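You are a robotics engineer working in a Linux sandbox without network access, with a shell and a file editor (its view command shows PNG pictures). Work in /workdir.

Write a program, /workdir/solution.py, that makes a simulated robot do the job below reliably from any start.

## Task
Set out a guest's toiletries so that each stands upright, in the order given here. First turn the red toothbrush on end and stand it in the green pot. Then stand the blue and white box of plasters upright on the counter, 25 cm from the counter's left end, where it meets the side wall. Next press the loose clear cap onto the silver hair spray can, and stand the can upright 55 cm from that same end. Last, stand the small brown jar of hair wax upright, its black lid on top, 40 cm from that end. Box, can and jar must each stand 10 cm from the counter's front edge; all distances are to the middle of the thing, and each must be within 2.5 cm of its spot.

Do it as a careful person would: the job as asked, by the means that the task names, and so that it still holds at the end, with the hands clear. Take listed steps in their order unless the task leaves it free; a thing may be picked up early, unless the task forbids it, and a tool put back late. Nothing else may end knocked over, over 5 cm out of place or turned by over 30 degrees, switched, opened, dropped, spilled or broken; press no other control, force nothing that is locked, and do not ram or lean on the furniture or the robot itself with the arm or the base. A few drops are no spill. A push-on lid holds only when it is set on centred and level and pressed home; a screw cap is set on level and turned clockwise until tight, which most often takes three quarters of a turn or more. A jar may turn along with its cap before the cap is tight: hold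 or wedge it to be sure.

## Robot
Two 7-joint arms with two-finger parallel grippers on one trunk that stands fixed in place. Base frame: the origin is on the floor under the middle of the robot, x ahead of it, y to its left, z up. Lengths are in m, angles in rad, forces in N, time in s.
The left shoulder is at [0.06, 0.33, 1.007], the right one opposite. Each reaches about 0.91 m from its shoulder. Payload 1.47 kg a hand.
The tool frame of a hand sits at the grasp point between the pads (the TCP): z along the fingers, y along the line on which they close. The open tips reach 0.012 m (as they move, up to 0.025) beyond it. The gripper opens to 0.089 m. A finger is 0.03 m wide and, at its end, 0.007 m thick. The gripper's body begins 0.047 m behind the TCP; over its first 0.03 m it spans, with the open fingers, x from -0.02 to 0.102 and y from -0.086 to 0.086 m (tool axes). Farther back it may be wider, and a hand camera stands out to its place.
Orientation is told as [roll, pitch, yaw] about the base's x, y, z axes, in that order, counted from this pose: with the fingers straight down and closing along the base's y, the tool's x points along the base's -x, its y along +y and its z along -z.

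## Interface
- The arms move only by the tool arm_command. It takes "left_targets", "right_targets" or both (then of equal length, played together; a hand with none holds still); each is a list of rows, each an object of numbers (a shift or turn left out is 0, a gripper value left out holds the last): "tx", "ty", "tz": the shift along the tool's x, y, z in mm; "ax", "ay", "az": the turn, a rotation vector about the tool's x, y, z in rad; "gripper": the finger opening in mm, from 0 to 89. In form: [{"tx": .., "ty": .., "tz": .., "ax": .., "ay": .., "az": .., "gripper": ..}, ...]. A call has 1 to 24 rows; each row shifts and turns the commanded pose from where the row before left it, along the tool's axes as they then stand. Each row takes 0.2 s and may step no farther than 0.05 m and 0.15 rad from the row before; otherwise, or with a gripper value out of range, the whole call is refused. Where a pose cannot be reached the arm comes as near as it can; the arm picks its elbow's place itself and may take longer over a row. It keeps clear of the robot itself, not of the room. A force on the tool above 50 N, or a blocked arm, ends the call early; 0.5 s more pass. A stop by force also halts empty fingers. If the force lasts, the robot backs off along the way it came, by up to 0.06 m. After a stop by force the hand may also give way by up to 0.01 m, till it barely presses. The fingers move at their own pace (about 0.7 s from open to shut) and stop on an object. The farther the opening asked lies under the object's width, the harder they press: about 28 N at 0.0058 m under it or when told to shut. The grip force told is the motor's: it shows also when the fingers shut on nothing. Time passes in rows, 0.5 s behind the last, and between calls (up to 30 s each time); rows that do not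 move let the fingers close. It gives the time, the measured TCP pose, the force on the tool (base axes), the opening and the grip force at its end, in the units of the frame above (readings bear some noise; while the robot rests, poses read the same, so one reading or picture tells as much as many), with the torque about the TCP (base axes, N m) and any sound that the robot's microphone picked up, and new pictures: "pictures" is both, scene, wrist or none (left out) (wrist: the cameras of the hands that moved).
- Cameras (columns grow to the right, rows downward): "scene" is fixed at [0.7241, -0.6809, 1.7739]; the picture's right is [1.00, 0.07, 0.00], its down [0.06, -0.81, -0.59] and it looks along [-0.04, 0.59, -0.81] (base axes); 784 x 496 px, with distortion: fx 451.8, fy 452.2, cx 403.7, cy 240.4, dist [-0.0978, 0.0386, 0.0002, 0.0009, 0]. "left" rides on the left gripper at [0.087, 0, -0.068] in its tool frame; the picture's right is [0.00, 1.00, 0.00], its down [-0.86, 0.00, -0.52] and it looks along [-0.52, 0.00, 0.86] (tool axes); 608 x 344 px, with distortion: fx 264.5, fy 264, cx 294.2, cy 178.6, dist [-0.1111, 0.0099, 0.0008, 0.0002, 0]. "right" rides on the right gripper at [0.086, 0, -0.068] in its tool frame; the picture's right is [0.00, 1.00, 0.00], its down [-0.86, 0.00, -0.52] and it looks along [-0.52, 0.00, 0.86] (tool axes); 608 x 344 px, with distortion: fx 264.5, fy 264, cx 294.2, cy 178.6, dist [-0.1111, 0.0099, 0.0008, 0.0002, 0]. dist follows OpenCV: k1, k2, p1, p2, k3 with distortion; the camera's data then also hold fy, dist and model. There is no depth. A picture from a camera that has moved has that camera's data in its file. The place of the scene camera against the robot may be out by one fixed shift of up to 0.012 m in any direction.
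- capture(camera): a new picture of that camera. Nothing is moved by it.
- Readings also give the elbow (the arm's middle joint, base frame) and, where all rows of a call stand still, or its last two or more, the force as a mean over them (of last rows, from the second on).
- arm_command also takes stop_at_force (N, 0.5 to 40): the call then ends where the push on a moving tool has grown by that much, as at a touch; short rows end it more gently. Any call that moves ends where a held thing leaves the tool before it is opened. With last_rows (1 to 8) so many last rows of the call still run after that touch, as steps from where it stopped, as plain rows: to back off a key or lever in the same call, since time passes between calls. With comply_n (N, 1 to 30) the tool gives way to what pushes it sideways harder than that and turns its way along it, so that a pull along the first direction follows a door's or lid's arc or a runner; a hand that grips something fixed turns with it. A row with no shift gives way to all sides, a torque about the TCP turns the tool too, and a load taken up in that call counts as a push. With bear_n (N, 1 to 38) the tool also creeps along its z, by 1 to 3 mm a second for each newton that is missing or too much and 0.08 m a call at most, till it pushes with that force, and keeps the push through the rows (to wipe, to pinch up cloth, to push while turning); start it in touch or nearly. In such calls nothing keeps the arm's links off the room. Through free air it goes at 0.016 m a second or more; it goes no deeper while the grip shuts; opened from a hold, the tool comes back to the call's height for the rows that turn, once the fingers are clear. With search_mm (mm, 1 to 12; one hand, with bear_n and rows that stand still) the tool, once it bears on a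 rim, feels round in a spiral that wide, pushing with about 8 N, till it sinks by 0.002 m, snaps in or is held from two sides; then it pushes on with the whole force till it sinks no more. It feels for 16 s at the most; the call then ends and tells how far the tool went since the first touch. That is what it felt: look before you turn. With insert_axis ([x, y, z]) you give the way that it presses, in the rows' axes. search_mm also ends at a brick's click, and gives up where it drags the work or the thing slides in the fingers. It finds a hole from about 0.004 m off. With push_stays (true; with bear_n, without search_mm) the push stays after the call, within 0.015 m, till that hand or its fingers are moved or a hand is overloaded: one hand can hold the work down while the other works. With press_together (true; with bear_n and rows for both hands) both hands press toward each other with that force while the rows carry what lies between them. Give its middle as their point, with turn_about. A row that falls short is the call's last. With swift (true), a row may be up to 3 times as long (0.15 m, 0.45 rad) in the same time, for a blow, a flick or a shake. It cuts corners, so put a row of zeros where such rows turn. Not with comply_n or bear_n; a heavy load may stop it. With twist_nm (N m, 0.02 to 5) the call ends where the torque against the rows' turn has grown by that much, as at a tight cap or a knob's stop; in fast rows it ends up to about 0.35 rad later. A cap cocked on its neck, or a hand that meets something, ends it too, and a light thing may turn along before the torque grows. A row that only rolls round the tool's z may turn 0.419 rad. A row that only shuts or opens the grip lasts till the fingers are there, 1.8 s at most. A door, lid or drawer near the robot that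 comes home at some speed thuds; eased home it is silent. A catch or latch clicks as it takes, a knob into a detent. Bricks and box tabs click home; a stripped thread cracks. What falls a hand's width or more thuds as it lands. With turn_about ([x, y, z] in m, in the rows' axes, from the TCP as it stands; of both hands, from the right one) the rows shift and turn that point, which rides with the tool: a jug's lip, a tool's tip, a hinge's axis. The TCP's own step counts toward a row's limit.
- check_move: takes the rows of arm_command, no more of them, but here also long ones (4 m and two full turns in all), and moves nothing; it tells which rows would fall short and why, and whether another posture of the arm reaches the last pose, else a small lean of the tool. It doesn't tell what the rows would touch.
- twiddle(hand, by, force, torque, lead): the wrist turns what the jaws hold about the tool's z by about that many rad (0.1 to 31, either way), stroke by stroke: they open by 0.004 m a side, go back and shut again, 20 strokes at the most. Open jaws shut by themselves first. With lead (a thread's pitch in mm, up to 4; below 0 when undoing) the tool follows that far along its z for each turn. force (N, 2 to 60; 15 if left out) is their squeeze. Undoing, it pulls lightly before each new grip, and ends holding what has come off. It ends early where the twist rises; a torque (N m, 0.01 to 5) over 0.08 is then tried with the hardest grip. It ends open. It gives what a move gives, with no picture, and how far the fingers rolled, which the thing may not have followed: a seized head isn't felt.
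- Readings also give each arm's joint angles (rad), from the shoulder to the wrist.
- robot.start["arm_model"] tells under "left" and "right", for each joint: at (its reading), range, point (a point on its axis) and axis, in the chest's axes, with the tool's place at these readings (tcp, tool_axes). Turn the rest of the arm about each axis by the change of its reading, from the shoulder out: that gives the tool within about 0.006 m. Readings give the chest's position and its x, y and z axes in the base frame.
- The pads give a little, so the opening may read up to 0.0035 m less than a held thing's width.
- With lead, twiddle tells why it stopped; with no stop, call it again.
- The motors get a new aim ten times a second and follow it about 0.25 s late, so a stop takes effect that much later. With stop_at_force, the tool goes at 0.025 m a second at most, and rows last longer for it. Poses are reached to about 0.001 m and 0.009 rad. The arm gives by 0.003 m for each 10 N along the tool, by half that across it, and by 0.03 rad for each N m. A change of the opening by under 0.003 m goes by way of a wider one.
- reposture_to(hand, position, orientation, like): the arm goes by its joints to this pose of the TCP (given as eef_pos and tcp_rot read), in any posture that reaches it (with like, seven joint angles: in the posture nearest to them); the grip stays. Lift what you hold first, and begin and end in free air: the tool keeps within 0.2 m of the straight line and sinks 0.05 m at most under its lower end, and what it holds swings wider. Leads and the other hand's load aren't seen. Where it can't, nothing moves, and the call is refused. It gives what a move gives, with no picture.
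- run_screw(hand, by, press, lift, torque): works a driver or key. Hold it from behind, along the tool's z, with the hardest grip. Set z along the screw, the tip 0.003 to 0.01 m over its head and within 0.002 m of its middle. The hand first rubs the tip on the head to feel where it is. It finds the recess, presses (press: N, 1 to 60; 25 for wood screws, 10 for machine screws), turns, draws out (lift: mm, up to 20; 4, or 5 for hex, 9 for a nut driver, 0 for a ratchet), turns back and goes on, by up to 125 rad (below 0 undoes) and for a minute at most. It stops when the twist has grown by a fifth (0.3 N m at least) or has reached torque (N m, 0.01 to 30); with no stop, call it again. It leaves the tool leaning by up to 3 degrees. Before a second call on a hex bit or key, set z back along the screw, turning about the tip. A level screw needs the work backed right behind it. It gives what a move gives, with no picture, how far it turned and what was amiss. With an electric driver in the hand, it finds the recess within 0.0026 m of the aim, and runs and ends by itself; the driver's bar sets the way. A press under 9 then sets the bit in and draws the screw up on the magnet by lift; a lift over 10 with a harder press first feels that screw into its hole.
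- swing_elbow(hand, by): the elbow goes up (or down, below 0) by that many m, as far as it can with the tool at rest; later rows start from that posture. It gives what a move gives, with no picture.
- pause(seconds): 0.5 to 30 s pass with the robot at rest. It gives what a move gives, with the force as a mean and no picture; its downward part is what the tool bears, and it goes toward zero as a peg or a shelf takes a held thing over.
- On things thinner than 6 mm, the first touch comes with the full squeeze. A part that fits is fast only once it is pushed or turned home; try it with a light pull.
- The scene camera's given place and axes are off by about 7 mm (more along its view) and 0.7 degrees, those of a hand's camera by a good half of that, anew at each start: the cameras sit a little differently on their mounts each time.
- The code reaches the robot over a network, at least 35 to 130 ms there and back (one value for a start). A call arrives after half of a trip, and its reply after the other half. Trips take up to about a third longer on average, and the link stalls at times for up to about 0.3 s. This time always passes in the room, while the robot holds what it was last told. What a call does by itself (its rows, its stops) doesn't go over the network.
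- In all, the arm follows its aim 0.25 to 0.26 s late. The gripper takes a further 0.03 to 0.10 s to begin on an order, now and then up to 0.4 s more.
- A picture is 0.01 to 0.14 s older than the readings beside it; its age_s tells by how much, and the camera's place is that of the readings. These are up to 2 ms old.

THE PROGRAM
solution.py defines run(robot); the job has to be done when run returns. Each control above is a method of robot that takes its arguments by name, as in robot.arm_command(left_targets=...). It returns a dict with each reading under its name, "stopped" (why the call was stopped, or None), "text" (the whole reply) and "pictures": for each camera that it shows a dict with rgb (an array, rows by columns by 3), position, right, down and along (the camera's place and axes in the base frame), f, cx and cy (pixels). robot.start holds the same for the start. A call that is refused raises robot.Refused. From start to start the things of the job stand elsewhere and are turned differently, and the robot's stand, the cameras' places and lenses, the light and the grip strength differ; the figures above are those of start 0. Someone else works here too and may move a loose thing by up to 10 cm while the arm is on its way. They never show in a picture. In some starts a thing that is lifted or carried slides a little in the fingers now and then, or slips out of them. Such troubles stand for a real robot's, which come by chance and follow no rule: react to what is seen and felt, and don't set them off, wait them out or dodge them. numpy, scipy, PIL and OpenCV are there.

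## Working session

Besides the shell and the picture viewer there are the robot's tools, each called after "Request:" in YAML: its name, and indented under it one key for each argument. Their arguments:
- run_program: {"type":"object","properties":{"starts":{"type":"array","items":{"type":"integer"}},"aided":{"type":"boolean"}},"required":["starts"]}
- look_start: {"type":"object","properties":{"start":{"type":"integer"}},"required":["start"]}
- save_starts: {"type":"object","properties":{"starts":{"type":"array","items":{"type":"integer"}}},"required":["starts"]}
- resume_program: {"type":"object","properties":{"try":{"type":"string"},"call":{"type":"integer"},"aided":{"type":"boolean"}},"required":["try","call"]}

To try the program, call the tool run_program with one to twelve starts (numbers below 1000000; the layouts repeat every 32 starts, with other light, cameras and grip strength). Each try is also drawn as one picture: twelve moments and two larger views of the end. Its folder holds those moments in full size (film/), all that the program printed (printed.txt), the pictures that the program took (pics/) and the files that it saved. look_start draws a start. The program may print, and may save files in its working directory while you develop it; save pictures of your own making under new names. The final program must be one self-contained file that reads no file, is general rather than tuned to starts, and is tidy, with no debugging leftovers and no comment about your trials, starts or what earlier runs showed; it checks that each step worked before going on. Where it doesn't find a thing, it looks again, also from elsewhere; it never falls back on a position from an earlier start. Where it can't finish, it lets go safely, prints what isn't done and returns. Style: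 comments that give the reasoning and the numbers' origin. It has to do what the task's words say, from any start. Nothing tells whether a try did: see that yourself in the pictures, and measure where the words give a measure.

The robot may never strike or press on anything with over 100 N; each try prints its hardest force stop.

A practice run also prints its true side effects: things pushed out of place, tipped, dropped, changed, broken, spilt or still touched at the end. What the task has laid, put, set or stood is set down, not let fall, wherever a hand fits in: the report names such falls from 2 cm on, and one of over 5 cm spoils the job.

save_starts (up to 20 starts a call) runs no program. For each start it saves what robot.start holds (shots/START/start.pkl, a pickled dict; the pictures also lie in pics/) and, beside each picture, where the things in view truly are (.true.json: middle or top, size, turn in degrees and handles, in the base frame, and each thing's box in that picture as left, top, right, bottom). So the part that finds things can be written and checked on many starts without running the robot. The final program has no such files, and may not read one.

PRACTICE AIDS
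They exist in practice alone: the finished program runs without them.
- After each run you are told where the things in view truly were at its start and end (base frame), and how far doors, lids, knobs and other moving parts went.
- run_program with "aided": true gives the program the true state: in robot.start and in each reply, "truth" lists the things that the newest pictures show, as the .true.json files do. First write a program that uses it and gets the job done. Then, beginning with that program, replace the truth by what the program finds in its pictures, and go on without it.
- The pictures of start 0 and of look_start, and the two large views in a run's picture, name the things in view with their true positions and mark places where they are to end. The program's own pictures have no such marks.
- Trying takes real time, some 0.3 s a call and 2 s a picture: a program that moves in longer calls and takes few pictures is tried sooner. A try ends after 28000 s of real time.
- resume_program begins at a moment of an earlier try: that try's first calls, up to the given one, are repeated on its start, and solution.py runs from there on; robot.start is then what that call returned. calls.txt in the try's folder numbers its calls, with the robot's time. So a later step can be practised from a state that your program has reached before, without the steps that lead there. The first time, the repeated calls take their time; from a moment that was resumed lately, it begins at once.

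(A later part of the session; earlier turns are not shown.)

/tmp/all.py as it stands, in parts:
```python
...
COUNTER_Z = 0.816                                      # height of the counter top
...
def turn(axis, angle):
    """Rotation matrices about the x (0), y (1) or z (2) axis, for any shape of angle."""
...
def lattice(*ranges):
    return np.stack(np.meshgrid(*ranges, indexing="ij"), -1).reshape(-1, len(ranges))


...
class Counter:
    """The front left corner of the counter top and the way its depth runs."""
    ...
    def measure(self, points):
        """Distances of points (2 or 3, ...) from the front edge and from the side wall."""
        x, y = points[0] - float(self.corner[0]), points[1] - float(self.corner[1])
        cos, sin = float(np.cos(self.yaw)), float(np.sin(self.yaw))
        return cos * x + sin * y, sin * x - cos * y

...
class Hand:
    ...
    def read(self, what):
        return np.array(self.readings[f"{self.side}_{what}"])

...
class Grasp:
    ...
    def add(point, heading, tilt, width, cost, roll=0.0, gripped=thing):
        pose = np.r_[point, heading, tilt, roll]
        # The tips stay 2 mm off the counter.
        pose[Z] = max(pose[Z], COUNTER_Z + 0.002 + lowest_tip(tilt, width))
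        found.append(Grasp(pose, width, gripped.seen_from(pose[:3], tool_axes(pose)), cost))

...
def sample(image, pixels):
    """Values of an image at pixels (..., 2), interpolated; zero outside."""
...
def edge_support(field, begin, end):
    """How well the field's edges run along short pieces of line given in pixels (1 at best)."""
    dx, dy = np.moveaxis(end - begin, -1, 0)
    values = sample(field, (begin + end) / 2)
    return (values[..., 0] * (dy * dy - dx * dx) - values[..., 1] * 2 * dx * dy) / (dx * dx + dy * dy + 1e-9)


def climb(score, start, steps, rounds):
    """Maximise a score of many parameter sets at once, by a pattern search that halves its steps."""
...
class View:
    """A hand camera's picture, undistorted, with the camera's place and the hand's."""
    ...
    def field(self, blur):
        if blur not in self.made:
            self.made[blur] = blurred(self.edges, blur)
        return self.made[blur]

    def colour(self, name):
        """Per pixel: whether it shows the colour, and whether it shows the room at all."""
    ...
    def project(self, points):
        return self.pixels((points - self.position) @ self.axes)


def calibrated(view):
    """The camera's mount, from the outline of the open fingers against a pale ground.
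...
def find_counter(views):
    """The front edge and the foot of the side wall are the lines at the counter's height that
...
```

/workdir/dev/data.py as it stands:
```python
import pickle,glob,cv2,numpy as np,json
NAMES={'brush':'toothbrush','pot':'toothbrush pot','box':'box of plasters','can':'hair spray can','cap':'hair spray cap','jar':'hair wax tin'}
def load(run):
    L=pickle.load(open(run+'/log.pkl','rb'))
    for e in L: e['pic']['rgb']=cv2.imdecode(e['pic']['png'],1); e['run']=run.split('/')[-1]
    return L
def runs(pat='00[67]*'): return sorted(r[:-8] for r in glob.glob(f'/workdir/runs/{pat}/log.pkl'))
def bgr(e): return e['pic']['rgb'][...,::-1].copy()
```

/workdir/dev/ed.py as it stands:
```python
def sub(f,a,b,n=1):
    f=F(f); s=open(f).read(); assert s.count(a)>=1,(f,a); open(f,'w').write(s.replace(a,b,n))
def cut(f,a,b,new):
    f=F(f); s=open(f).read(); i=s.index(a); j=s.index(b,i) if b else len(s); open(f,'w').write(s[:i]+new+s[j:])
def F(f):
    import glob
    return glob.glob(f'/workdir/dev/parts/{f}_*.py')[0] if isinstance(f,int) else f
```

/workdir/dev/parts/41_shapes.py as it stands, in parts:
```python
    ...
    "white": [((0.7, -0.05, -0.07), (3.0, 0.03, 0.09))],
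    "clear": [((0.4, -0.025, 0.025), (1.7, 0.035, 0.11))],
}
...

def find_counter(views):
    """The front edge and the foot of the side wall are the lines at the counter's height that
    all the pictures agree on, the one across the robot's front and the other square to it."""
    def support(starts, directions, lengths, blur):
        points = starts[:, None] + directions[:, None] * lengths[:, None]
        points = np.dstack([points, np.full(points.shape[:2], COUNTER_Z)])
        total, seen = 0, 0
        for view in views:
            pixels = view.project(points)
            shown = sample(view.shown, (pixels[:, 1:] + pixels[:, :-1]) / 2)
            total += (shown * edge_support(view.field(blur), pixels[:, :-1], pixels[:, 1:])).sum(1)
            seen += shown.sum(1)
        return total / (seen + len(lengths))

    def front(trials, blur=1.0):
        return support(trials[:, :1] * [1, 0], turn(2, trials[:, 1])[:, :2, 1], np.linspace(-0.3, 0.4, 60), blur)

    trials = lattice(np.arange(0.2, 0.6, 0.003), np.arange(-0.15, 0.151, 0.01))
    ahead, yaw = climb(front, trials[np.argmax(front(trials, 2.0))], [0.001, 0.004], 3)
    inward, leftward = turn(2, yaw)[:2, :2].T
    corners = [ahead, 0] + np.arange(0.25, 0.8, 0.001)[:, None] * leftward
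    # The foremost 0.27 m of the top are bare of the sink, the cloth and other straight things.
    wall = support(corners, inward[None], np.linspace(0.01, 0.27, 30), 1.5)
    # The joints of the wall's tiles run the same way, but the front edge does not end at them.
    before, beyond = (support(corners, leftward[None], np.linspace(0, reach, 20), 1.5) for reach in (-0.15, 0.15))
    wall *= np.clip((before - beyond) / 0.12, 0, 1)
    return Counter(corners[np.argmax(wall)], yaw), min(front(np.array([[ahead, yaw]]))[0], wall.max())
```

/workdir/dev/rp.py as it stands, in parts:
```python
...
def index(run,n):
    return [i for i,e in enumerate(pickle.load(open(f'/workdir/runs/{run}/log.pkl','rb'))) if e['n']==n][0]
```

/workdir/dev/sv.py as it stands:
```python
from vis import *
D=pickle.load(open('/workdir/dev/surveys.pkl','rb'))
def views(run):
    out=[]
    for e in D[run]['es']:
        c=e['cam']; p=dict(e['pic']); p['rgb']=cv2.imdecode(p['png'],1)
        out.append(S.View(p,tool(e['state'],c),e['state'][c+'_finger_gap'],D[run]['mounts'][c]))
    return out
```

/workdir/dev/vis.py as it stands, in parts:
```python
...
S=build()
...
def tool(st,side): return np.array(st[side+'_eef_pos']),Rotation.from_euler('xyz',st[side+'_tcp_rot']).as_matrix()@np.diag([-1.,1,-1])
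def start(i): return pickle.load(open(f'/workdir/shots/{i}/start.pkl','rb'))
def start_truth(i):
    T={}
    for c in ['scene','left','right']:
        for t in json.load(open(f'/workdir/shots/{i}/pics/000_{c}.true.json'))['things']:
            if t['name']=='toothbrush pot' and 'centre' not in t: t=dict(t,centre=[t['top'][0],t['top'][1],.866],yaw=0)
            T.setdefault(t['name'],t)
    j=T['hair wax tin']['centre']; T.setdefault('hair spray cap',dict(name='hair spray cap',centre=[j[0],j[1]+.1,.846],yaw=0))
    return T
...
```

View /tmp/v.png

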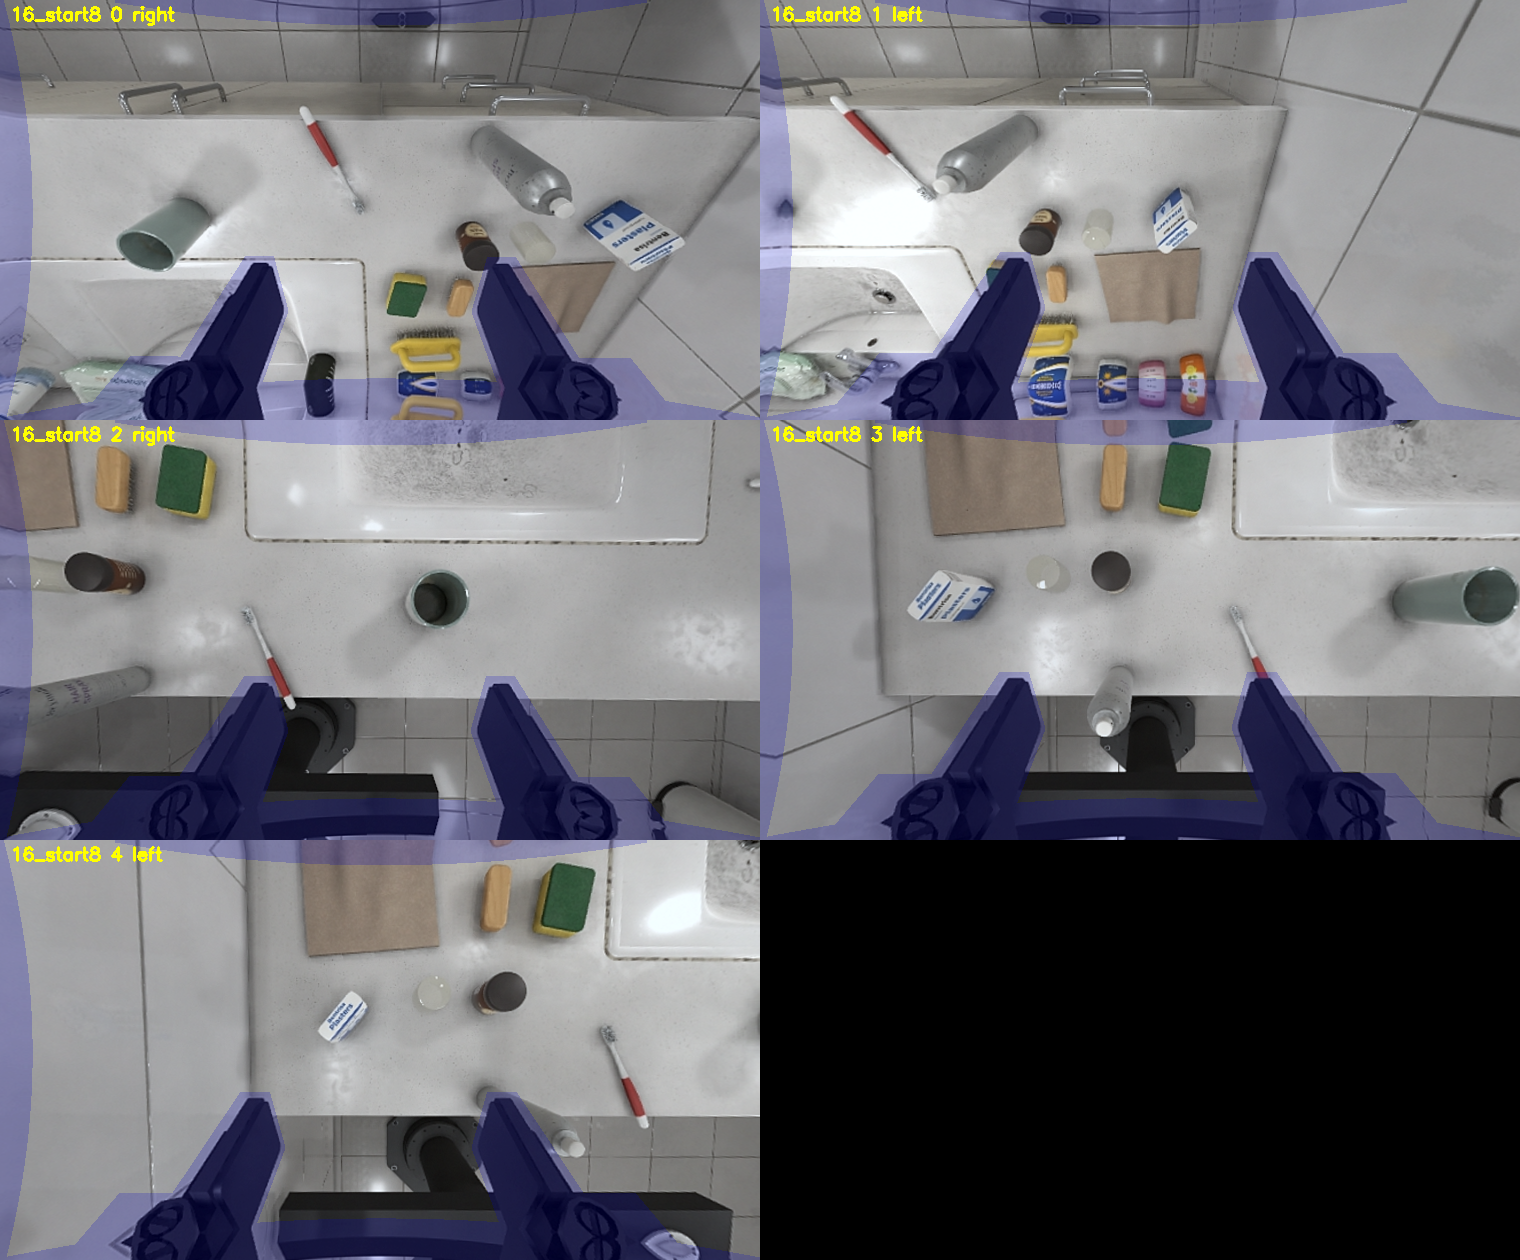

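```bash
cd /workdir/dev; export OMP_NUM_THREADS=1 OPENBLAS_NUM_THREADS=1; grep -h "counter \[" ../runs/01[3-6]*/log.txt | awk '{gsub(/[\[\],]/," "); print $1, $4-$9, $5-$10, $6, $7}' | awk '{k=($1==0)?"first":"second"; if ($2*$2>36||$3*$3>36|| $5<0.15) print k,$0}' ; cat > /tmp/t1.py <<'E'
import sys; sys.path.insert(0,'/workdir/dev')
from sv import *
print(len(D),list(D))
for run in list(D):
    V=views(run); ex,wy=D[run]['true']
    out=[]
    for v in V:
        r=[]
        for a,b in((0.015,0.12),(-0.15,-0.02)):
            P=S.lattice(np.linspace(ex+a,ex+b,8),np.linspace(-.3,.4,40),[S.COUNTER_Z]); px=v.project(P); sh=S.sample(v.shown,px)>.9
            l=S.sample(v.colours,px)[sh,0]
            r.append('%.2f/%.2f'%tuple(np.percentile(l,[25,50])) if len(l)>20 else '----/----')
        out.append(' '.join(r))
    print(run[-11:],' | '.join(out))
E
python /tmp/t1.py
```

```text
first 0 -0.6 -6 0.005 0.08
first 0 -1.8 -10 0.001 0.18
first 0 -1.5 3 -0.001 0.12
first 0 -0.4 3 -0.002 0.08
first 0 -0.4 -11 -0.001 0.07
first 0 0 2 -0.001 0.1
first 0 0.5 4 0.0 0.1
first 0 3.4 0 -0.004 0.09
first 0 -4.1 -11 0.002 0.08
first 0 5 247.9 -0.012 0.18
first 0 -3.1 3 0.003 0.13
first 0 7.3 255.9 -0.015 0.16
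first 0 4.5 258.9 -0.012 0.16
first 0 -1.2 3 0.002 0.07
first 0 -1.5 266 -0.003 0.21
first 0 -4.4 -3 -0.004 0.11
first 0 0.1 -9 -0.001 0.14
first 0 1.3 -8 -0.004 0.11
first 0 5 -0.1 -0.017 0.09
first 0 0.4 0 -0.006 0.13
second 8 4.7 0 -0.006 0.14
first 0 -7 0 -0.002 0.26
second 8 -163.3 1 -0.001 0.12
44 ['012_start41', '012_start42', '012_start43', '012_start44', '013_start41', '013_start42', '013_start45', '013_start46', '013_start47', '013_start48', '014_start41', '014_start47', '014_start49', '014_start50', '014_start51', '014_start52', '014_start53', '014_start54', '014_start55', '014_start63', '015_start56', '015_start57', '015_start58', '015_start59', '015_start60', '015_start61', '015_start62', '015_start64', '015_start65', '015_start66', '015_start67', '015_start68', '016_start0', '016_start1', '016_start10', '016_start11', '016_start12', '016_start13', '016_start2', '016_start3', '016_start6', '016_start7', '016_start8', '016_start9']
012_start41 0.99/1.05 0.55/0.60 | 1.09/1.17 0.65/0.71 | 0.98/1.02 0.32/0.52 | 0.96/1.03 0.26/0.57 | 0.97/1.01 0.35/0.66
012_start42 1.00/1.09 0.56/0.59 | 1.11/1.22 0.64/0.69 | 1.02/1.07 0.20/0.50 | 0.99/1.07 0.16/0.57 | 1.03/1.08 0.27/0.65
012_start43 0.92/1.01 0.53/0.55 | 1.02/1.14 0.60/0.67 | 0.94/1.03 0.21/0.47 | 0.95/1.03 0.16/0.54 | 0.93/1.05 0.25/0.64
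012_start44 1.06/1.11 0.57/0.61 | 1.11/1.20 0.58/0.65 | 0.88/1.03 0.28/0.50 | 0.97/1.06 0.29/0.60 | 1.04/1.11 0.57/0.70
013_start41 0.99/1.05 0.55/0.60 | 1.09/1.17 0.65/0.71 | 0.98/1.02 0.32/0.52 | 0.96/1.03 0.27/0.56 | 0.97/1.01 0.35/0.66
013_start42 1.00/1.09 0.56/0.59 | 1.11/1.22 0.64/0.69 | 1.02/1.08 0.22/0.51 | 0.99/1.07 0.16/0.56 | 1.03/1.08 0.26/0.64
013_start45 0.92/1.01 0.52/0.54 | 1.06/1.14 0.60/0.66 | 0.93/1.01 0.23/0.49 | 0.92/1.03 0.21/0.52 | 1.04/1.08 0.26/0.61
013_start46 0.88/0.99 0.48/0.51 | 1.00/1.13 0.59/0.71 | 0.90/1.00 0.19/0.26 | 0.89/1.00 0.21/0.27 | 0.89/1.06 0.22/0.33
013_start47 0.90/1.01 0.54/0.56 | 0.96/1.03 0.56/0.61 | 0.85/0.95 0.15/0.44 | 0.92/1.03 0.14/0.50 | 0.98/1.07 0.16/0.36
013_start48 0.94/1.00 0.53/0.57 | 0.95/1.10 0.53/0.72 | 0.78/0.97 0.16/0.26 | 0.94/1.05 0.21/0.31 | 0.76/0.89 0.21/0.29
014_start41 0.99/1.05 0.55/0.60 | 1.09/1.17 0.65/0.71 | 0.98/1.02 0.32/0.52 | 0.96/1.03 0.26/0.57 | 0.97/1.01 0.37/0.67
014_start47 0.90/1.01 0.54/0.56 | 0.96/1.03 0.56/0.61 | 0.85/0.95 0.15/0.43 | 0.92/1.03 0.15/0.51 | 0.98/1.07 0.18/0.36
014_start49 1.09/1.15 0.57/0.61 | 1.09/1.19 0.62/0.67 | 1.01/1.05 0.28/0.49 | 0.97/1.05 0.18/0.54 | 1.06/1.10 0.29/0.67
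014_start50 0.96/1.04 0.55/0.59 | 1.10/1.19 0.67/0.74 | 1.01/1.03 0.29/0.52 | 0.89/0.97 0.35/0.51 | 0.96/1.01 0.34/0.56
014_start51 1.02/1.09 0.56/0.59 | 1.07/1.14 0.59/0.65 | 1.01/1.04 0.21/0.48 | 0.98/1.05 0.12/0.39 | 1.08/1.11 0.24/0.58
014_start52 0.92/1.03 0.54/0.57 | 1.06/1.19 0.64/0.69 | 0.89/1.01 0.19/0.47 | 0.90/1.00 0.18/0.52 | 0.94/1.05 0.25/0.59
014_start53 0.98/1.06 0.56/0.59 | 1.08/1.16 0.60/0.64 | 0.96/1.03 0.16/0.46 | 0.96/1.05 0.15/0.51 | 1.04/1.10 0.26/0.65
014_start54 1.00/1.06 0.55/0.60 | 1.03/1.10 0.60/0.69 | 0.89/1.03 0.21/0.32 | 0.95/1.07 0.25/0.33 | 0.96/1.07 0.25/0.35
014_start55 0.90/0.97 ----/---- | 1.00/1.05 ----/---- | 0.92/0.98 0.18/0.21 | 0.90/1.02 0.21/0.26 | 1.00/1.05 0.23/0.30
014_start63 0.96/1.01 0.54/0.56 | 1.09/1.14 0.62/0.68 | 1.03/1.06 0.18/0.48 | 0.98/1.04 0.16/0.51 | 0.99/1.08 0.25/0.62
015_start56 0.97/1.05 0.55/0.58 | 1.07/1.13 0.59/0.63 | 1.03/1.06 0.22/0.52 | 0.99/1.09 0.17/0.59 | 1.03/1.09 0.27/0.68
015_start57 0.98/1.09 0.58/0.62 | 1.03/1.15 0.63/0.69 | 0.98/1.04 0.20/0.31 | 0.96/1.08 0.22/0.31 | 1.03/1.07 0.23/0.32
015_start58 0.93/1.01 0.52/0.55 | 1.00/1.10 0.57/0.67 | 0.96/1.00 0.18/0.27 | 0.94/1.06 0.23/0.31 | 1.02/1.06 0.23/0.35
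015_start59 0.81/0.92 0.50/0.54 | 0.96/1.08 0.62/0.67 | 0.89/1.07 0.17/0.37 | 0.85/1.01 0.18/0.53 | 0.95/1.03 0.27/0.64
015_start60 0.96/1.07 0.58/0.64 | 1.01/1.15 0.64/0.70 | 0.75/0.97 0.30/0.46 | 0.93/1.06 0.31/0.64 | 0.87/1.02 0.38/0.72
015_start61 0.95/1.03 0.53/0.56 | 1.10/1.19 0.63/0.69 | 1.01/1.05 0.23/0.48 | 0.96/1.02 0.18/0.49 | 1.03/1.06 0.26/0.61
015_start62 0.97/1.02 0.52/0.55 | 1.06/1.12 0.58/0.64 | 1.03/1.06 0.21/0.30 | 1.00/1.08 0.26/0.32 | 1.05/1.09 0.18/0.33
015_start64 1.05/1.12 0.60/0.65 | 1.07/1.17 0.64/0.69 | 0.93/0.98 0.41/0.47 | 0.97/1.04 0.26/0.54 | 1.01/1.04 0.34/0.68
015_start65 0.97/1.04 0.54/0.58 | 1.01/1.07 0.64/0.68 | 0.94/0.99 0.21/0.45 | 0.97/1.06 0.14/0.50 | 1.04/1.07 0.25/0.64
015_start66 0.91/0.99 0.54/0.57 | 0.97/1.10 0.62/0.67 | 0.91/0.99 0.19/0.47 | 0.89/0.97 0.22/0.50 | 0.97/1.05 0.25/0.58
015_start67 0.89/0.95 0.50/0.53 | 1.02/1.11 0.66/0.75 | 0.86/0.96 0.20/0.47 | 0.94/1.00 0.16/0.51 | 0.84/0.97 0.22/0.58
015_start68 1.01/1.07 0.57/0.60 | 1.14/1.23 0.63/0.69 | 0.93/1.03 0.23/0.48 | 0.94/1.05 0.19/0.54 | 0.95/1.07 0.27/0.67
016_start0 1.11/1.15 0.61/0.66 | 1.09/1.22 0.62/0.68 | 0.86/0.95 0.37/0.43 | 1.04/1.10 0.31/0.61 | 1.04/1.08 0.40/0.72
016_start1 0.95/1.02 0.54/0.56 | 1.03/1.10 0.61/0.68 | 0.96/1.03 0.21/0.50 | 0.97/1.06 0.17/0.53 | 1.01/1.04 0.22/0.64
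016_start10 1.01/1.09 0.57/0.61 | 1.09/1.19 0.64/0.69 | 1.02/1.08 0.22/0.49 | 0.97/1.04 0.22/0.56 | 1.01/1.06 0.29/0.67
016_start11 0.87/0.95 0.46/0.49 | 1.01/1.09 0.61/0.69 | 1.00/1.08 0.20/0.52 | 0.97/1.05 0.21/0.57 | 0.96/1.06 0.28/0.67
016_start12 1.09/1.15 0.59/0.63 | 1.11/1.19 0.63/0.69 | 0.84/1.02 0.33/0.49 | 0.92/1.01 0.27/0.54 | 1.00/1.06 0.53/0.66
016_start13 0.91/0.99 0.50/0.53 | 1.06/1.16 0.60/0.67 | 0.94/1.03 0.18/0.51 | 0.93/1.04 0.18/0.52 | 1.03/1.08 0.20/0.62
016_start2 0.85/0.93 0.49/0.52 | 0.97/1.10 0.65/0.70 | 0.96/1.09 0.30/0.54 | 0.88/0.98 0.28/0.54 | 0.89/1.01 0.22/0.58
016_start3 0.89/1.02 0.55/0.60 | 0.99/1.11 0.60/0.67 | 0.90/1.00 0.28/0.47 | 0.89/1.03 0.17/0.54 | 0.93/1.08 0.23/0.68
016_start6 1.04/1.10 0.55/0.59 | 1.12/1.20 0.65/0.71 | 0.99/1.03 0.17/0.25 | 0.99/1.08 0.22/0.31 | 1.03/1.08 0.24/0.34
016_start7 0.95/1.09 0.57/0.61 | 1.01/1.15 0.62/0.68 | 0.97/1.03 0.47/0.51 | 0.92/1.04 0.29/0.59
016_start8 0.90/0.99 0.56/0.61 | 0.99/1.12 0.67/0.75 | 0.92/0.96 0.27/0.45 | 0.96/1.06 0.23/0.57 | 0.99/1.04 0.27/0.64
016_start9 1.02/1.08 0.54/0.59 | 1.09/1.15 0.61/0.66 | 0.98/1.03 0.34/0.50 | 0.98/1.06 0.27/0.55 | 1.05/1.08 0.48/0.71
```

```bash
cd /workdir/dev; export OMP_NUM_THREADS=1 OPENBLAS_NUM_THREADS=1; cp -r parts parts_016; python - <<'E'
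from ed import *
cut(41,'def find_counter(views):',None,'''def find_counter(views):
    """The front edge is the line across the robot's front that has the pale top behind it and
    the darker floor or cupboard before it. The side wall's foot runs square to it from its end."""
    def level_with_top(starts, directions, lengths):
        points = starts[:, None] + directions[:, None] * lengths[:, None]
        return np.dstack([points, np.full(points.shape[:2], COUNTER_Z)])

    def support(starts, directions, lengths, blur):
        points = level_with_top(starts, directions, lengths)
        total, seen = 0, 0
        for view in views:
            pixels = view.project(points)
            shown = sample(view.shown, (pixels[:, 1:] + pixels[:, :-1]) / 2)
            total += (shown * edge_support(view.field(blur), pixels[:, :-1], pixels[:, 1:])).sum(1)
            seen += shown.sum(1)
        return total / (seen + len(lengths))

    def contrast(starts, directions, lengths):
        """How much more of the pictures is pale 25 mm behind these lines than 25 mm before them."""
        points = level_with_top(starts, directions, lengths)
        total, seen = 0, 0
        for view in views:
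            behind, before = (sample(view.colour("pale"), view.project(points + [x, 0, 0])) for x in (0.025, -0.025))
            shown = behind[..., 1] * before[..., 1]
            total += (shown * (behind[..., 0] - before[..., 0])).sum(1)
            seen += shown.sum(1)
        return np.maximum(total / (seen + len(lengths) / 2), 0)

    def fronts(trials):
        return trials[:, :1] * [1, 0], turn(2, trials[:, 1])[:, :2, 1], np.linspace(-0.3, 0.4, 60)

    trials = lattice(np.arange(0.2, 0.6, 0.003), np.arange(-0.15, 0.151, 0.01))
    rough = trials[np.argmax(support(*fronts(trials), 2.0) * contrast(*fronts(trials)))]
    ahead, yaw = climb(lambda trials: support(*fronts(trials), 1.0), rough, [0.001, 0.004], 3)
    inward, leftward = turn(2, yaw)[:2, :2].T
    corners = [ahead, 0] + np.arange(0.25, 0.8, 0.001)[:, None] * leftward
    # The foremost 0.27 m of the top are bare of the sink, the cloth and other straight things.
    wall = support(corners, inward[None], np.linspace(0.01, 0.27, 30), 1.5)
    # The joints of the wall's tiles run the same way, but the front edge does not end at them.
    before, beyond = (contrast(corners, leftward[None], np.linspace(0, reach, 20)) for reach in (-0.15, 0.15))
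    wall *= np.clip((before - beyond) / 0.4, 0, 1)
    return Counter(corners[np.argmax(wall)], yaw), wall.max()
''')
sub(41,'''    "clear": [((0.4''','''    "pale": [((0.8, -0.3, -0.3), (9.0, 0.3, 0.3))],
    "clear": [((0.4''')
E
cat > t_counter.py <<'E'
import sys; sys.path.insert(0,'/workdir/dev')
from sv import *
import time
for run in list(D):
    V=views(run); tr=np.array(D[run]['true']); o=[]
    for vs in (V[:2],V,V[2:]):
        t=time.time(); c,s=S.find_counter(vs); o.append(f'{np.round((c.corner-tr)*1000).astype(int).tolist()!s:10} {c.yaw:+.3f} {s:.2f}')
    print(run[-11:],np.round(tr,2),' | '.join(o),f'{time.time()-t:.1f}s',flush=True)
E
python t_counter.py
```

```text
012_start41 [0.43 0.48] [-4, -13]  +0.003 0.06 | [1, -6]    -0.002 0.17 | [3, 2]     +0.000 0.21 0.3s
012_start42 [0.38 0.58] [-1, 5]    +0.005 0.22 | [-1, 3]    +0.001 0.32 | [-2, 2]    +0.003 0.32 0.3s
012_start43 [0.38 0.58] [0, -3]    -0.003 0.21 | [2, -3]    -0.004 0.29 | [1, -3]    -0.003 0.25 0.3s
012_start44 [0.43 0.58] [-1, 1]    -0.002 0.24 | [-1, 0]    +0.000 0.28 | [1, -2]    -0.001 0.23 0.3s
013_start41 [0.43 0.48] [-4, -13]  +0.003 0.06 | [2, -7]    -0.005 0.16 | [3, 1]     +0.000 0.19 0.3s
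013_start42 [0.38 0.58] [-1, 5]    +0.005 0.22 | [-1, 3]    +0.003 0.32 | [-2, 2]    +0.003 0.32 0.3s
013_start45 [0.38 0.53] [-2, 0]    +0.001 0.29 | [-1, 0]    +0.001 0.33 | [-1, 4]    +0.002 0.28 0.3s
013_start46 [0.33 0.53] [-4, -9]   +0.004 0.12 | [-3, -5]   +0.004 0.21 | [-3, -5]   +0.004 0.20 0.2s
013_start47 [0.38 0.53] [-6, -1]   +0.006 0.21 | [5, 3]     -0.008 0.28 | [4, 3]     -0.003 0.27 0.2s
013_start48 [0.33 0.53] [-1, 3]    -0.001 0.12 | [1, 1]     -0.002 0.22 | [3, 0]     -0.002 0.24 0.2s
014_start41 [0.43 0.48] [-4, -13]  +0.003 0.06 | [2, -7]    -0.005 0.18 | [2, 1]     +0.001 0.24 0.2s
014_start47 [0.38 0.53] [-6, -1]   +0.006 0.21 | [5, 3]     -0.008 0.28 | [5, 3]     -0.004 0.27 0.3s
014_start49 [0.38 0.53] [0, 6]     -0.002 0.17 | [-1, -4]   +0.001 0.18 | [-1, -4]   +0.001 0.18 0.3s
014_start50 [0.43 0.58] [-10, -9]  -0.004 0.17 | [2, -4]    -0.003 0.17 | [2, -9]    -0.002 0.04 0.2s
014_start51 [0.38 0.58] [-4, 1]    +0.000 0.18 | [3, 2]     +0.000 0.19 | [4, -5]    -0.002 0.14 0.3s
014_start52 [0.38 0.53] [0, 5]     -0.001 0.28 | [1, 2]     +0.000 0.30 | [1, -9]    +0.001 0.21 0.3s
014_start53 [0.38 0.58] [1, 5]     +0.000 0.25 | [1, 2]     +0.000 0.30 | [1, -9]    +0.000 0.24 0.2s
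014_start54 [0.33 0.53] [0, 3]     +0.000 0.25 | [-1, 1]    +0.000 0.30 | [-3, 0]    +0.002 0.26 0.3s
014_start55 [0.28 0.53] [3, -6]    -0.004 0.03 | [2, 0]     -0.003 0.29 | [0, 4]     -0.001 0.25 0.3s
014_start63 [0.38 0.58] [-4, 2]    +0.002 0.23 | [4, 2]     +0.000 0.24 | [4, 1]     +0.000 0.19 0.2s
015_start56 [0.38 0.53] [0, 5]     +0.000 0.30 | [-1, 4]    +0.001 0.36 | [-1, 3]    +0.002 0.32 0.2s
015_start57 [0.33 0.53] [-2, 1]    +0.000 0.28 | [0, 2]     +0.001 0.36 | [1, 2]     +0.002 0.30 0.2s
015_start58 [0.33 0.48] [-2, 228]  +0.001 0.19 | [0, 2]     -0.002 0.14 | [0, 4]     -0.002 0.27 0.2s
015_start59 [0.38 0.48] [2, 5]     -0.012 0.17 | [0, 3]     +0.001 0.25 | [0, 2]     +0.001 0.24 0.3s
015_start60 [0.43 0.48] [1, 4]     +0.001 0.26 | [0, 1]     +0.001 0.34 | [0, 1]     +0.001 0.32 0.3s
015_start61 [0.38 0.53] [-3, 3]    +0.003 0.13 | [3, 4]     -0.003 0.17 | [3, 4]     -0.003 0.14 0.2s
015_start62 [0.33 0.53] [-5, -10]  +0.004 0.12 | [0, 3]     -0.002 0.29 | [1, 4]     +0.000 0.25 0.2s
015_start64 [0.43 0.48] [1, 5]     -0.016 0.25 | [-1, 2]    +0.001 0.33 | [2, 2]     -0.002 0.30 0.2s
015_start65 [0.38 0.48] [-2, 233]  -0.003 0.25 | [1, 0]     +0.001 0.27 | [1, 3]     +0.002 0.25 0.2s
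015_start66 [0.38 0.53] [4, 5]     -0.015 0.18 | [1, 3]     +0.000 0.25 | [1, 3]     +0.000 0.21 0.2s
015_start67 [0.38 0.53] [1, 3]     -0.012 0.09 | [0, 1]     +0.001 0.17 | [2, 0]     -0.001 0.17 0.2s
015_start68 [0.38 0.58] [-1, 4]    +0.002 0.24 | [0, 1]     -0.001 0.27 | [1, -10]   -0.003 0.23 0.3s
016_start0 [0.43 0.48] [0, 0]     +0.003 0.21 | [-1, 3]    -0.001 0.28 | [-3, 5]    +0.001 0.26 0.3s
016_start1 [0.38 0.48] [-2, 1]    -0.003 0.19 | [3, 2]     -0.002 0.28 | [5, 2]     -0.005 0.27 0.3s
016_start10 [0.38 0.58] [-4, 8]    -0.004 0.24 | [-1, -1]   +0.003 0.31 | [0, -12]   +0.001 0.26 0.3s
016_start11 [0.38 0.58] [-1, 6]    +0.000 0.30 | [-1, 2]    +0.001 0.33 | [0, 0]     +0.001 0.30 0.3s
016_start12 [0.43 0.58] [0, 2]     -0.001 0.29 | [-1, 4]    +0.000 0.34 | [-1, -6]   +0.000 0.26 0.3s
016_start13 [0.38 0.53] [1, 3]     -0.004 0.22 | [2, 2]     +0.000 0.28 | [3, -6]    +0.000 0.25 0.3s
016_start2 [0.38 0.53] [5, 1]     -0.017 0.16 | [1, -1]    -0.004 0.22 | [0, 4]     -0.003 0.22 0.3s
016_start3 [0.38 0.53] [0, 0]     -0.006 0.13 | [5, 0]     -0.006 0.14 | [5, 4]     -0.006 0.11 0.3s
016_start6 [0.33 0.58] [0, 0]     +0.000 0.26 | [1, -3]    -0.001 0.29 | [1, -5]    -0.001 0.25 0.3s
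016_start7 [0.43 0.48] [-1, 6]    -0.010 0.24 | [3, 5]     -0.006 0.27 | [4, 4]     -0.006 0.19 0.2s
016_start8 [0.38 0.48] [-7, 0]    -0.002 0.26 | [3, 1]     -0.001 0.32 | [4, 3]     -0.003 0.28 0.3s
016_start9 [0.43 0.48] [1, 0]     -0.002 0.09 | [0, 1]     +0.002 0.22 | [0, 2]     +0.002 0.23 0.3s
```

```bash
cd /workdir/dev; export OMP_NUM_THREADS=1 OPENBLAS_NUM_THREADS=1; python lv.py 015_start58:0,1 015_start65:0,1 014_start50:3,4
```

```text
(no output)
```

View /tmp/v.png

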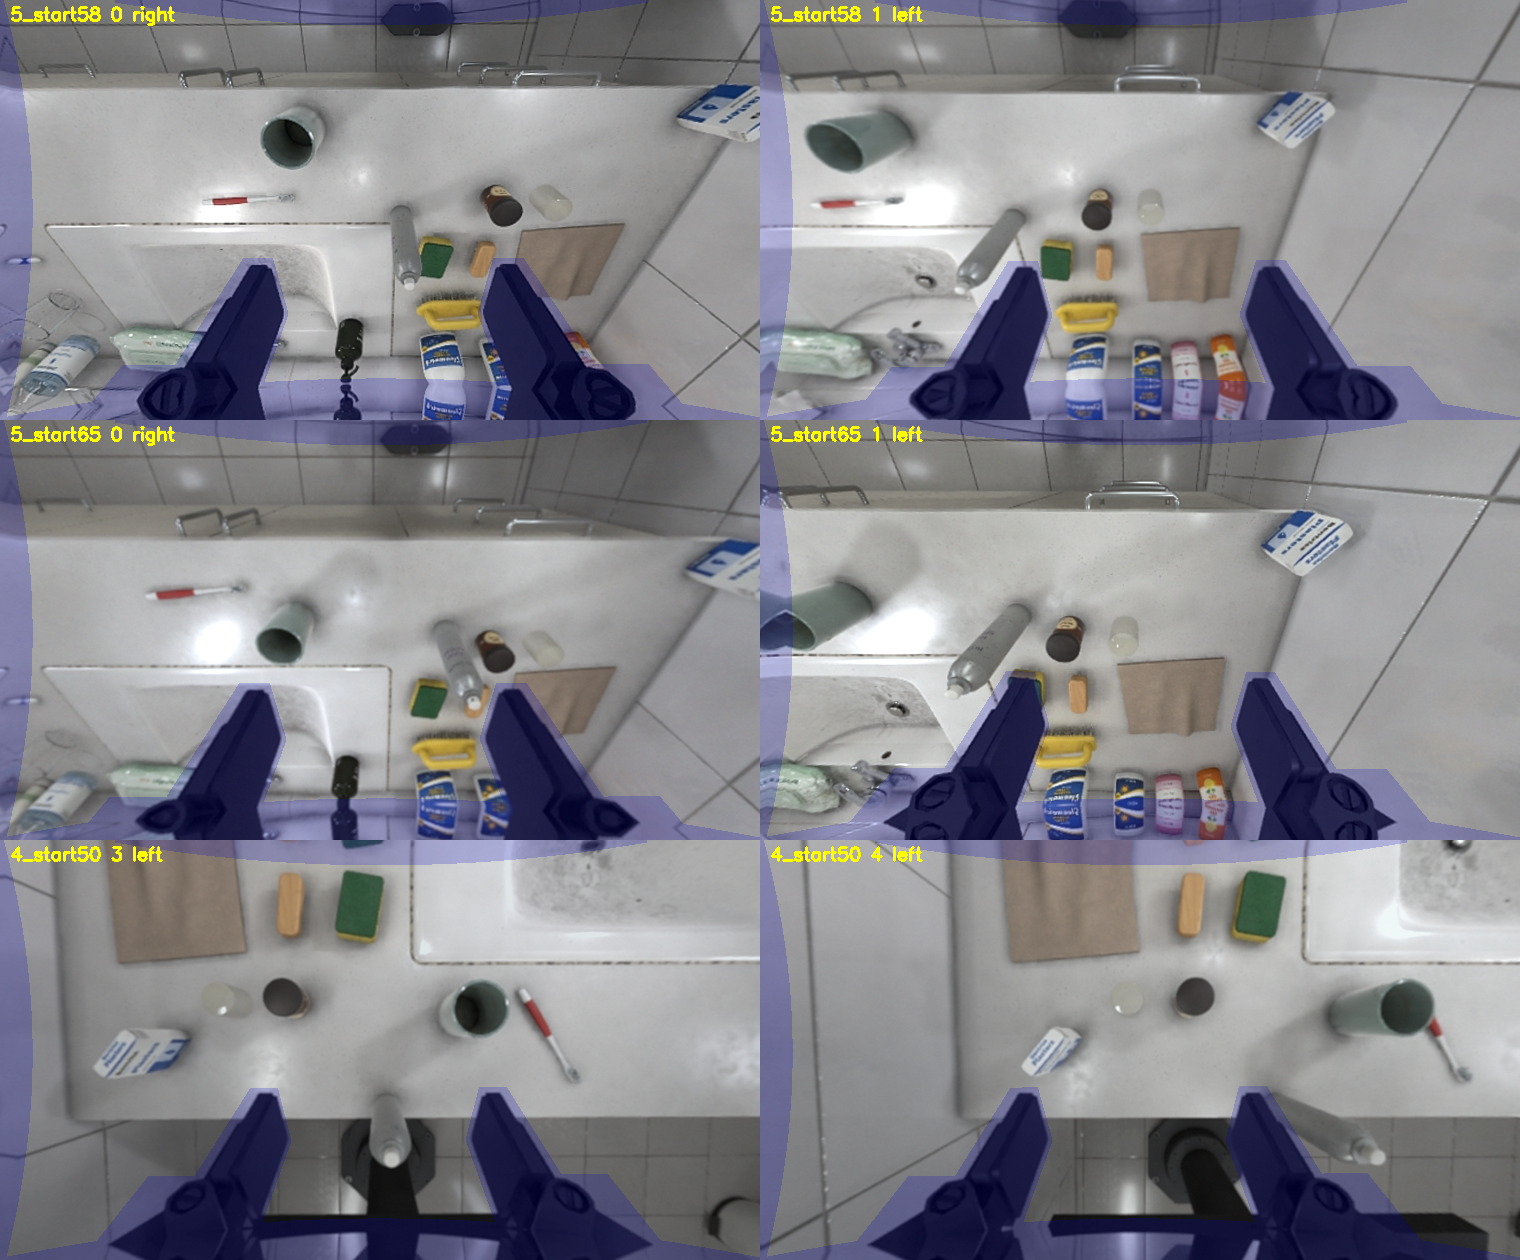

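```bash
cd /workdir/dev; export OMP_NUM_THREADS=1 OPENBLAS_NUM_THREADS=1; python - <<'E'
from ed import *
sub(41,'''    "pale": [((0.8, -0.3, -0.3), (9.0, 0.3, 0.3))],
''','')
cut(41,'    def level_with_top(','    def fronts(trials):','''    def along(measure, starts, directions, lengths):
        """The mean of a measure over what the pictures show of lines at the counter's height."""
        points = starts[:, None] + directions[:, None] * lengths[:, None]
        points = np.dstack([points, np.full(points.shape[:2], COUNTER_Z)])
        total, seen = 0, 0
        for view in views:
            values, shown = measure(view, points)
            total, seen = total + (shown * values).sum(1), seen + shown.sum(1)
        return total / (seen + len(lengths))

    def edges(view, points, blur=1.5):
        pixels = view.project(points)
        return (edge_support(view.field(blur), pixels[:, :-1], pixels[:, 1:]),
                sample(view.shown, (pixels[:, 1:] + pixels[:, :-1]) / 2))

    def contrast(view, points):
        """The top has a level of about 1; what lies before it is darker by 0.3 or more."""
        pixels = np.array([view.project(points + [x, 0, 0]) for x in (0.02, -0.02)])
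        behind, before = sample(view.level, pixels)
        return (np.clip((behind - 0.6) / 0.25, 0, 1) * np.clip((behind - before) / 0.25, 0, 1),
                sample(view.shown, pixels).prod(0))

''')
cut(41,'    rough = trials[np.argmax(support(',None,'''    rough = trials[np.argmax(along(edges, *fronts(trials)) * along(contrast, *fronts(trials)))]
    ahead, yaw = climb(lambda trials: along(edges, *fronts(trials)), rough, [0.001, 0.004], 3)
    inward, leftward = turn(2, yaw)[:2, :2].T
    corners = [ahead, 0] + np.arange(0.25, 0.8, 0.001)[:, None] * leftward
    # The foremost 0.27 m of the top are bare of the sink, the cloth and other straight things.
    wall = along(edges, corners, inward[None], np.linspace(0.01, 0.27, 30))
    # The joints of the wall's tiles run the same way, but the front edge does not end at them.
    before, beyond = (along(contrast, corners, leftward[None], np.linspace(0, reach, 20)) for reach in (-0.2, 0.2))
    wall *= np.clip((before - beyond) / 0.3, 0, 1)
    return Counter(corners[np.argmax(wall)], yaw), wall.max()
''')
sub(41,'def edges(view, points, blur=1.5):','def edges(view, points):')
sub(41,'edge_support(view.field(blur), pixels[:, :-1], pixels[:, 1:]),\n                sample(view.shown, (pixels[:, 1:] +','edge_support(view.field(1.5), pixels[:, :-1], pixels[:, 1:]),\n                sample(view.shown, (pixels[:, 1:] +')
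E
python t_counter.py; cat > t_counter0.py <<'E'
import sys; sys.path.insert(0,'/workdir/dev')
from vis import *
o=[]
for i in range(32):
    st=start(i); T=start_truth(i); tr=np.add(T['short counter']['top'][:2],[-.385,.31]); V=[]
    for c in('left','right'):
        a=(st['pictures'][c],tool(st,c),st[c+'_finger_gap']); V.append(S.View(*a,S.calibrated(S.View(*a))[0]))
    c,s=S.find_counter(V); o.append(f'{i}:{np.round((c.corner-tr)*1000).astype(int).tolist()} {s:.2f}')
print(' '.join(o))
E
python t_counter0.py
```

```text
012_start41 [0.43 0.48] [-3, 0]    +0.002 0.18 | [0, 2]     +0.000 0.27 | [3, 3]     +0.000 0.26 0.3s
012_start42 [0.38 0.58] [-1, 5]    +0.005 0.22 | [-1, 3]    +0.001 0.32 | [-2, 2]    +0.003 0.32 0.3s
012_start43 [0.38 0.58] [0, -3]    -0.004 0.21 | [2, -3]    -0.004 0.29 | [1, -3]    -0.003 0.25 0.3s
012_start44 [0.43 0.58] [-1, 1]    -0.002 0.24 | [0, 0]     -0.001 0.28 | [1, -2]    -0.001 0.23 0.3s
013_start41 [0.43 0.48] [-3, 0]    +0.002 0.18 | [0, 2]     +0.000 0.27 | [2, 2]     +0.001 0.26 0.3s
013_start42 [0.38 0.58] [-1, 5]    +0.005 0.22 | [-1, 3]    +0.002 0.32 | [-2, 2]    +0.003 0.32 0.3s
013_start45 [0.38 0.53] [-2, 0]    +0.001 0.29 | [-1, 0]    +0.001 0.33 | [-1, 4]    +0.002 0.28 0.3s
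013_start46 [0.33 0.53] [-4, 3]    +0.005 0.22 | [-3, 2]    +0.004 0.31 | [-3, 0]    +0.004 0.25 0.3s
013_start47 [0.38 0.53] [-6, -1]   +0.005 0.21 | [4, 3]     -0.006 0.28 | [4, 3]     -0.002 0.27 0.3s
013_start48 [0.33 0.53] [-1, 3]    -0.001 0.12 | [1, 1]     -0.002 0.22 | [3, 0]     -0.002 0.24 0.3s
014_start41 [0.43 0.48] [-3, 0]    +0.002 0.18 | [1, 2]     -0.001 0.27 | [2, 3]     +0.001 0.25 0.3s
014_start47 [0.38 0.53] [-6, -1]   +0.005 0.21 | [4, 3]     -0.006 0.28 | [4, 3]     -0.003 0.27 0.3s
014_start49 [0.38 0.53] [0, 6]     -0.002 0.17 | [-1, -4]   +0.001 0.18 | [-1, -4]   +0.001 0.18 0.3s
014_start50 [0.43 0.58] [0, 2]     -0.002 0.22 | [2, 5]     -0.003 0.30 | [2, 6]     -0.002 0.29 0.3s
014_start51 [0.38 0.58] [-4, 1]    -0.001 0.18 | [3, 2]     -0.002 0.19 | [3, -5]    -0.001 0.14 0.3s
014_start52 [0.38 0.53] [0, 5]     -0.001 0.21 | [1, 2]     +0.000 0.29 | [1, 1]     +0.001 0.23 0.3s
014_start53 [0.38 0.58] [0, 4]     +0.001 0.25 | [1, 2]     +0.000 0.30 | [1, 0]     +0.000 0.27 0.3s
014_start54 [0.33 0.53] [0, 3]     +0.000 0.25 | [-1, 1]    +0.000 0.30 | [-3, 0]    +0.002 0.26 0.4s
014_start55 [0.28 0.53] [3, 0]     -0.004 0.15 | [2, 0]     -0.003 0.29 | [0, 4]     -0.001 0.25 0.3s
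014_start63 [0.38 0.58] [-4, 2]    +0.002 0.23 | [4, 2]     +0.000 0.24 | [4, 1]     +0.000 0.19 0.3s
015_start56 [0.38 0.53] [0, 5]     +0.000 0.30 | [-1, 4]    +0.001 0.36 | [-1, 3]    +0.002 0.32 0.3s
015_start57 [0.33 0.53] [-2, 2]    +0.000 0.29 | [0, 2]     +0.001 0.36 | [1, 2]     +0.002 0.30 0.3s
015_start58 [0.33 0.48] [-2, 225]  +0.001 0.19 | [-1, 3]    -0.001 0.29 | [0, 4]     -0.002 0.27 0.3s
015_start59 [0.38 0.48] [2, 5]     -0.012 0.17 | [0, 3]     +0.001 0.25 | [0, 2]     +0.001 0.24 0.3s
015_start60 [0.43 0.48] [1, 4]     +0.000 0.26 | [0, 1]     +0.001 0.34 | [0, 1]     +0.001 0.32 0.3s
015_start61 [0.38 0.53] [-3, 3]    +0.003 0.13 | [1, 4]     -0.001 0.17 | [3, 4]     -0.003 0.14 0.3s
015_start62 [0.33 0.53] [-4, 1]    +0.003 0.22 | [0, 3]     -0.001 0.29 | [1, 4]     +0.000 0.25 0.3s
015_start64 [0.43 0.48] [-3, 3]    +0.005 0.25 | [-1, 2]    +0.001 0.33 | [1, 2]     -0.002 0.30 0.3s
015_start65 [0.38 0.48] [-3, 0]    -0.003 0.21 | [0, 0]     +0.001 0.27 | [1, 3]     +0.001 0.25 0.3s
015_start66 [0.38 0.53] [3, 5]     -0.014 0.18 | [0, 3]     +0.001 0.25 | [0, 3]     +0.001 0.21 0.3s
015_start67 [0.38 0.53] [1, 3]     -0.012 0.09 | [1, 1]     +0.000 0.17 | [2, 0]     -0.001 0.17 0.3s
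015_start68 [0.38 0.58] [-1, 4]    +0.001 0.24 | [0, 1]     -0.001 0.27 | [1, -10]   -0.003 0.24 0.3s
016_start0 [0.43 0.48] [0, 0]     +0.003 0.21 | [-1, 3]    +0.000 0.28 | [-3, 5]    +0.000 0.26 0.3s
016_start1 [0.38 0.48] [-2, 1]    -0.003 0.19 | [2, 2]     -0.002 0.28 | [4, 2]     -0.004 0.27 0.3s
016_start10 [0.38 0.58] [-4, 8]    -0.003 0.24 | [-1, -1]   +0.003 0.31 | [0, -1]    +0.001 0.32 0.3s
016_start11 [0.38 0.58] [-2, 5]    +0.001 0.30 | [-1, 2]    +0.001 0.33 | [0, 0]     +0.001 0.30 0.3s
016_start12 [0.43 0.58] [0, 3]     -0.001 0.31 | [-1, 4]    +0.000 0.34 | [-2, -6]   +0.001 0.26 0.3s
016_start13 [0.38 0.53] [-1, 3]    -0.001 0.22 | [2, 2]     +0.000 0.28 | [3, -6]    +0.000 0.25 0.3s
016_start2 [0.38 0.53] [5, 1]     -0.016 0.16 | [1, -1]    -0.004 0.22 | [0, 4]     -0.003 0.22 0.3s
016_start3 [0.38 0.53] [0, 0]     -0.006 0.13 | [5, 0]     -0.007 0.14 | [5, 4]     -0.006 0.11 0.3s
016_start6 [0.33 0.58] [0, 0]     +0.000 0.26 | [1, -3]    -0.001 0.29 | [1, -5]    -0.001 0.25 0.3s
016_start7 [0.43 0.48] [0, 6]     -0.011 0.24 | [2, 4]     -0.004 0.27 | [4, 4]     -0.006 0.16 0.2s
016_start8 [0.38 0.48] [-7, 0]    -0.002 0.26 | [2, 1]     -0.001 0.32 | [4, 3]     -0.003 0.28 0.3s
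016_start9 [0.43 0.48] [1, 1]     -0.002 0.22 | [0, 2]     +0.001 0.27 | [0, 4]     +0.002 0.24 0.3s
0:[0, 0] 0.21 1:[-2, 1] 0.19 2:[5, 1] 0.16 3:[0, 0] 0.13 4:[2, 0] 0.22 5:[-2, 2] 0.22 6:[0, 0] 0.26 7:[0, 6] 0.24 8:[-7, 0] 0.26 9:[1, 1] 0.22 10:[-4, 8] 0.24 11:[-2, 5] 0.30 12:[0, 3] 0.31 13:[-1, 3] 0.22 14:[1, -2] 0.27 15:[-2, 1] 0.29 16:[1, 3] 0.20 17:[-1, 0] 0.15 18:[-6, 3] 0.24 19:[-1, 1] 0.18 20:[-6, 4] 0.10 21:[-2, 0] 0.23 22:[-2, 1] 0.20 23:[-1, 2] 0.31 24:[2, -1] 0.24 25:[-4, -2] 0.22 26:[-1, 2] 0.20 27:[1, 4] 0.18 28:[0, -2] 0.22 29:[-2, 1] 0.09 30:[-3, -2] 0.26 31:[2, 2] 0.16
```

```bash
cd /workdir/dev; export OMP_NUM_THREADS=1 OPENBLAS_NUM_THREADS=1; cat > /tmp/t2.py <<'E'
import sys; sys.path.insert(0,'/workdir/dev')
from sv import *
src=open('/workdir/dev/parts/41_shapes.py').read(); src=src[src.index('def find_counter'):].replace('return Counter(corners[np.argmax(wall)], yaw), wall.max()','return corners,wall,trials,along(edges, *fronts(trials)) * along(contrast, *fronts(trials))')
exec(src,S.__dict__)
R=[]
for run in list(D):
    V=views(run); tr=np.array(D[run]['true']); o=[]
    for vs in (V[:2],V):
        c,w,t,f=S.find_counter(vs); d=c[:,1]-tr[1]; g=w[abs(d)<.02].max(); e=t[:,0]-tr[0]
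        o+=[w[d<-.02].max()/g,w[d>.02].max()/g,f[abs(e)>.03].max()/f[abs(e)<.03].max()]
    R.append(o)
R=np.array(R); print('near far front | near far front'); print(np.round(np.sort(R,0)[-6:],2))
E
python /tmp/t2.py
```

```text
near far front | near far front
[[0.24 0.65 0.25 0.14 0.36 0.17]
 [0.28 0.69 0.25 0.15 0.36 0.17]
 [0.3  0.74 0.25 0.16 0.37 0.18]
 [0.37 0.74 0.27 0.16 0.38 0.18]
 [0.37 0.85 0.29 0.17 0.42 0.23]
 [0.37 1.8  0.3  0.25 0.48 0.26]]
```

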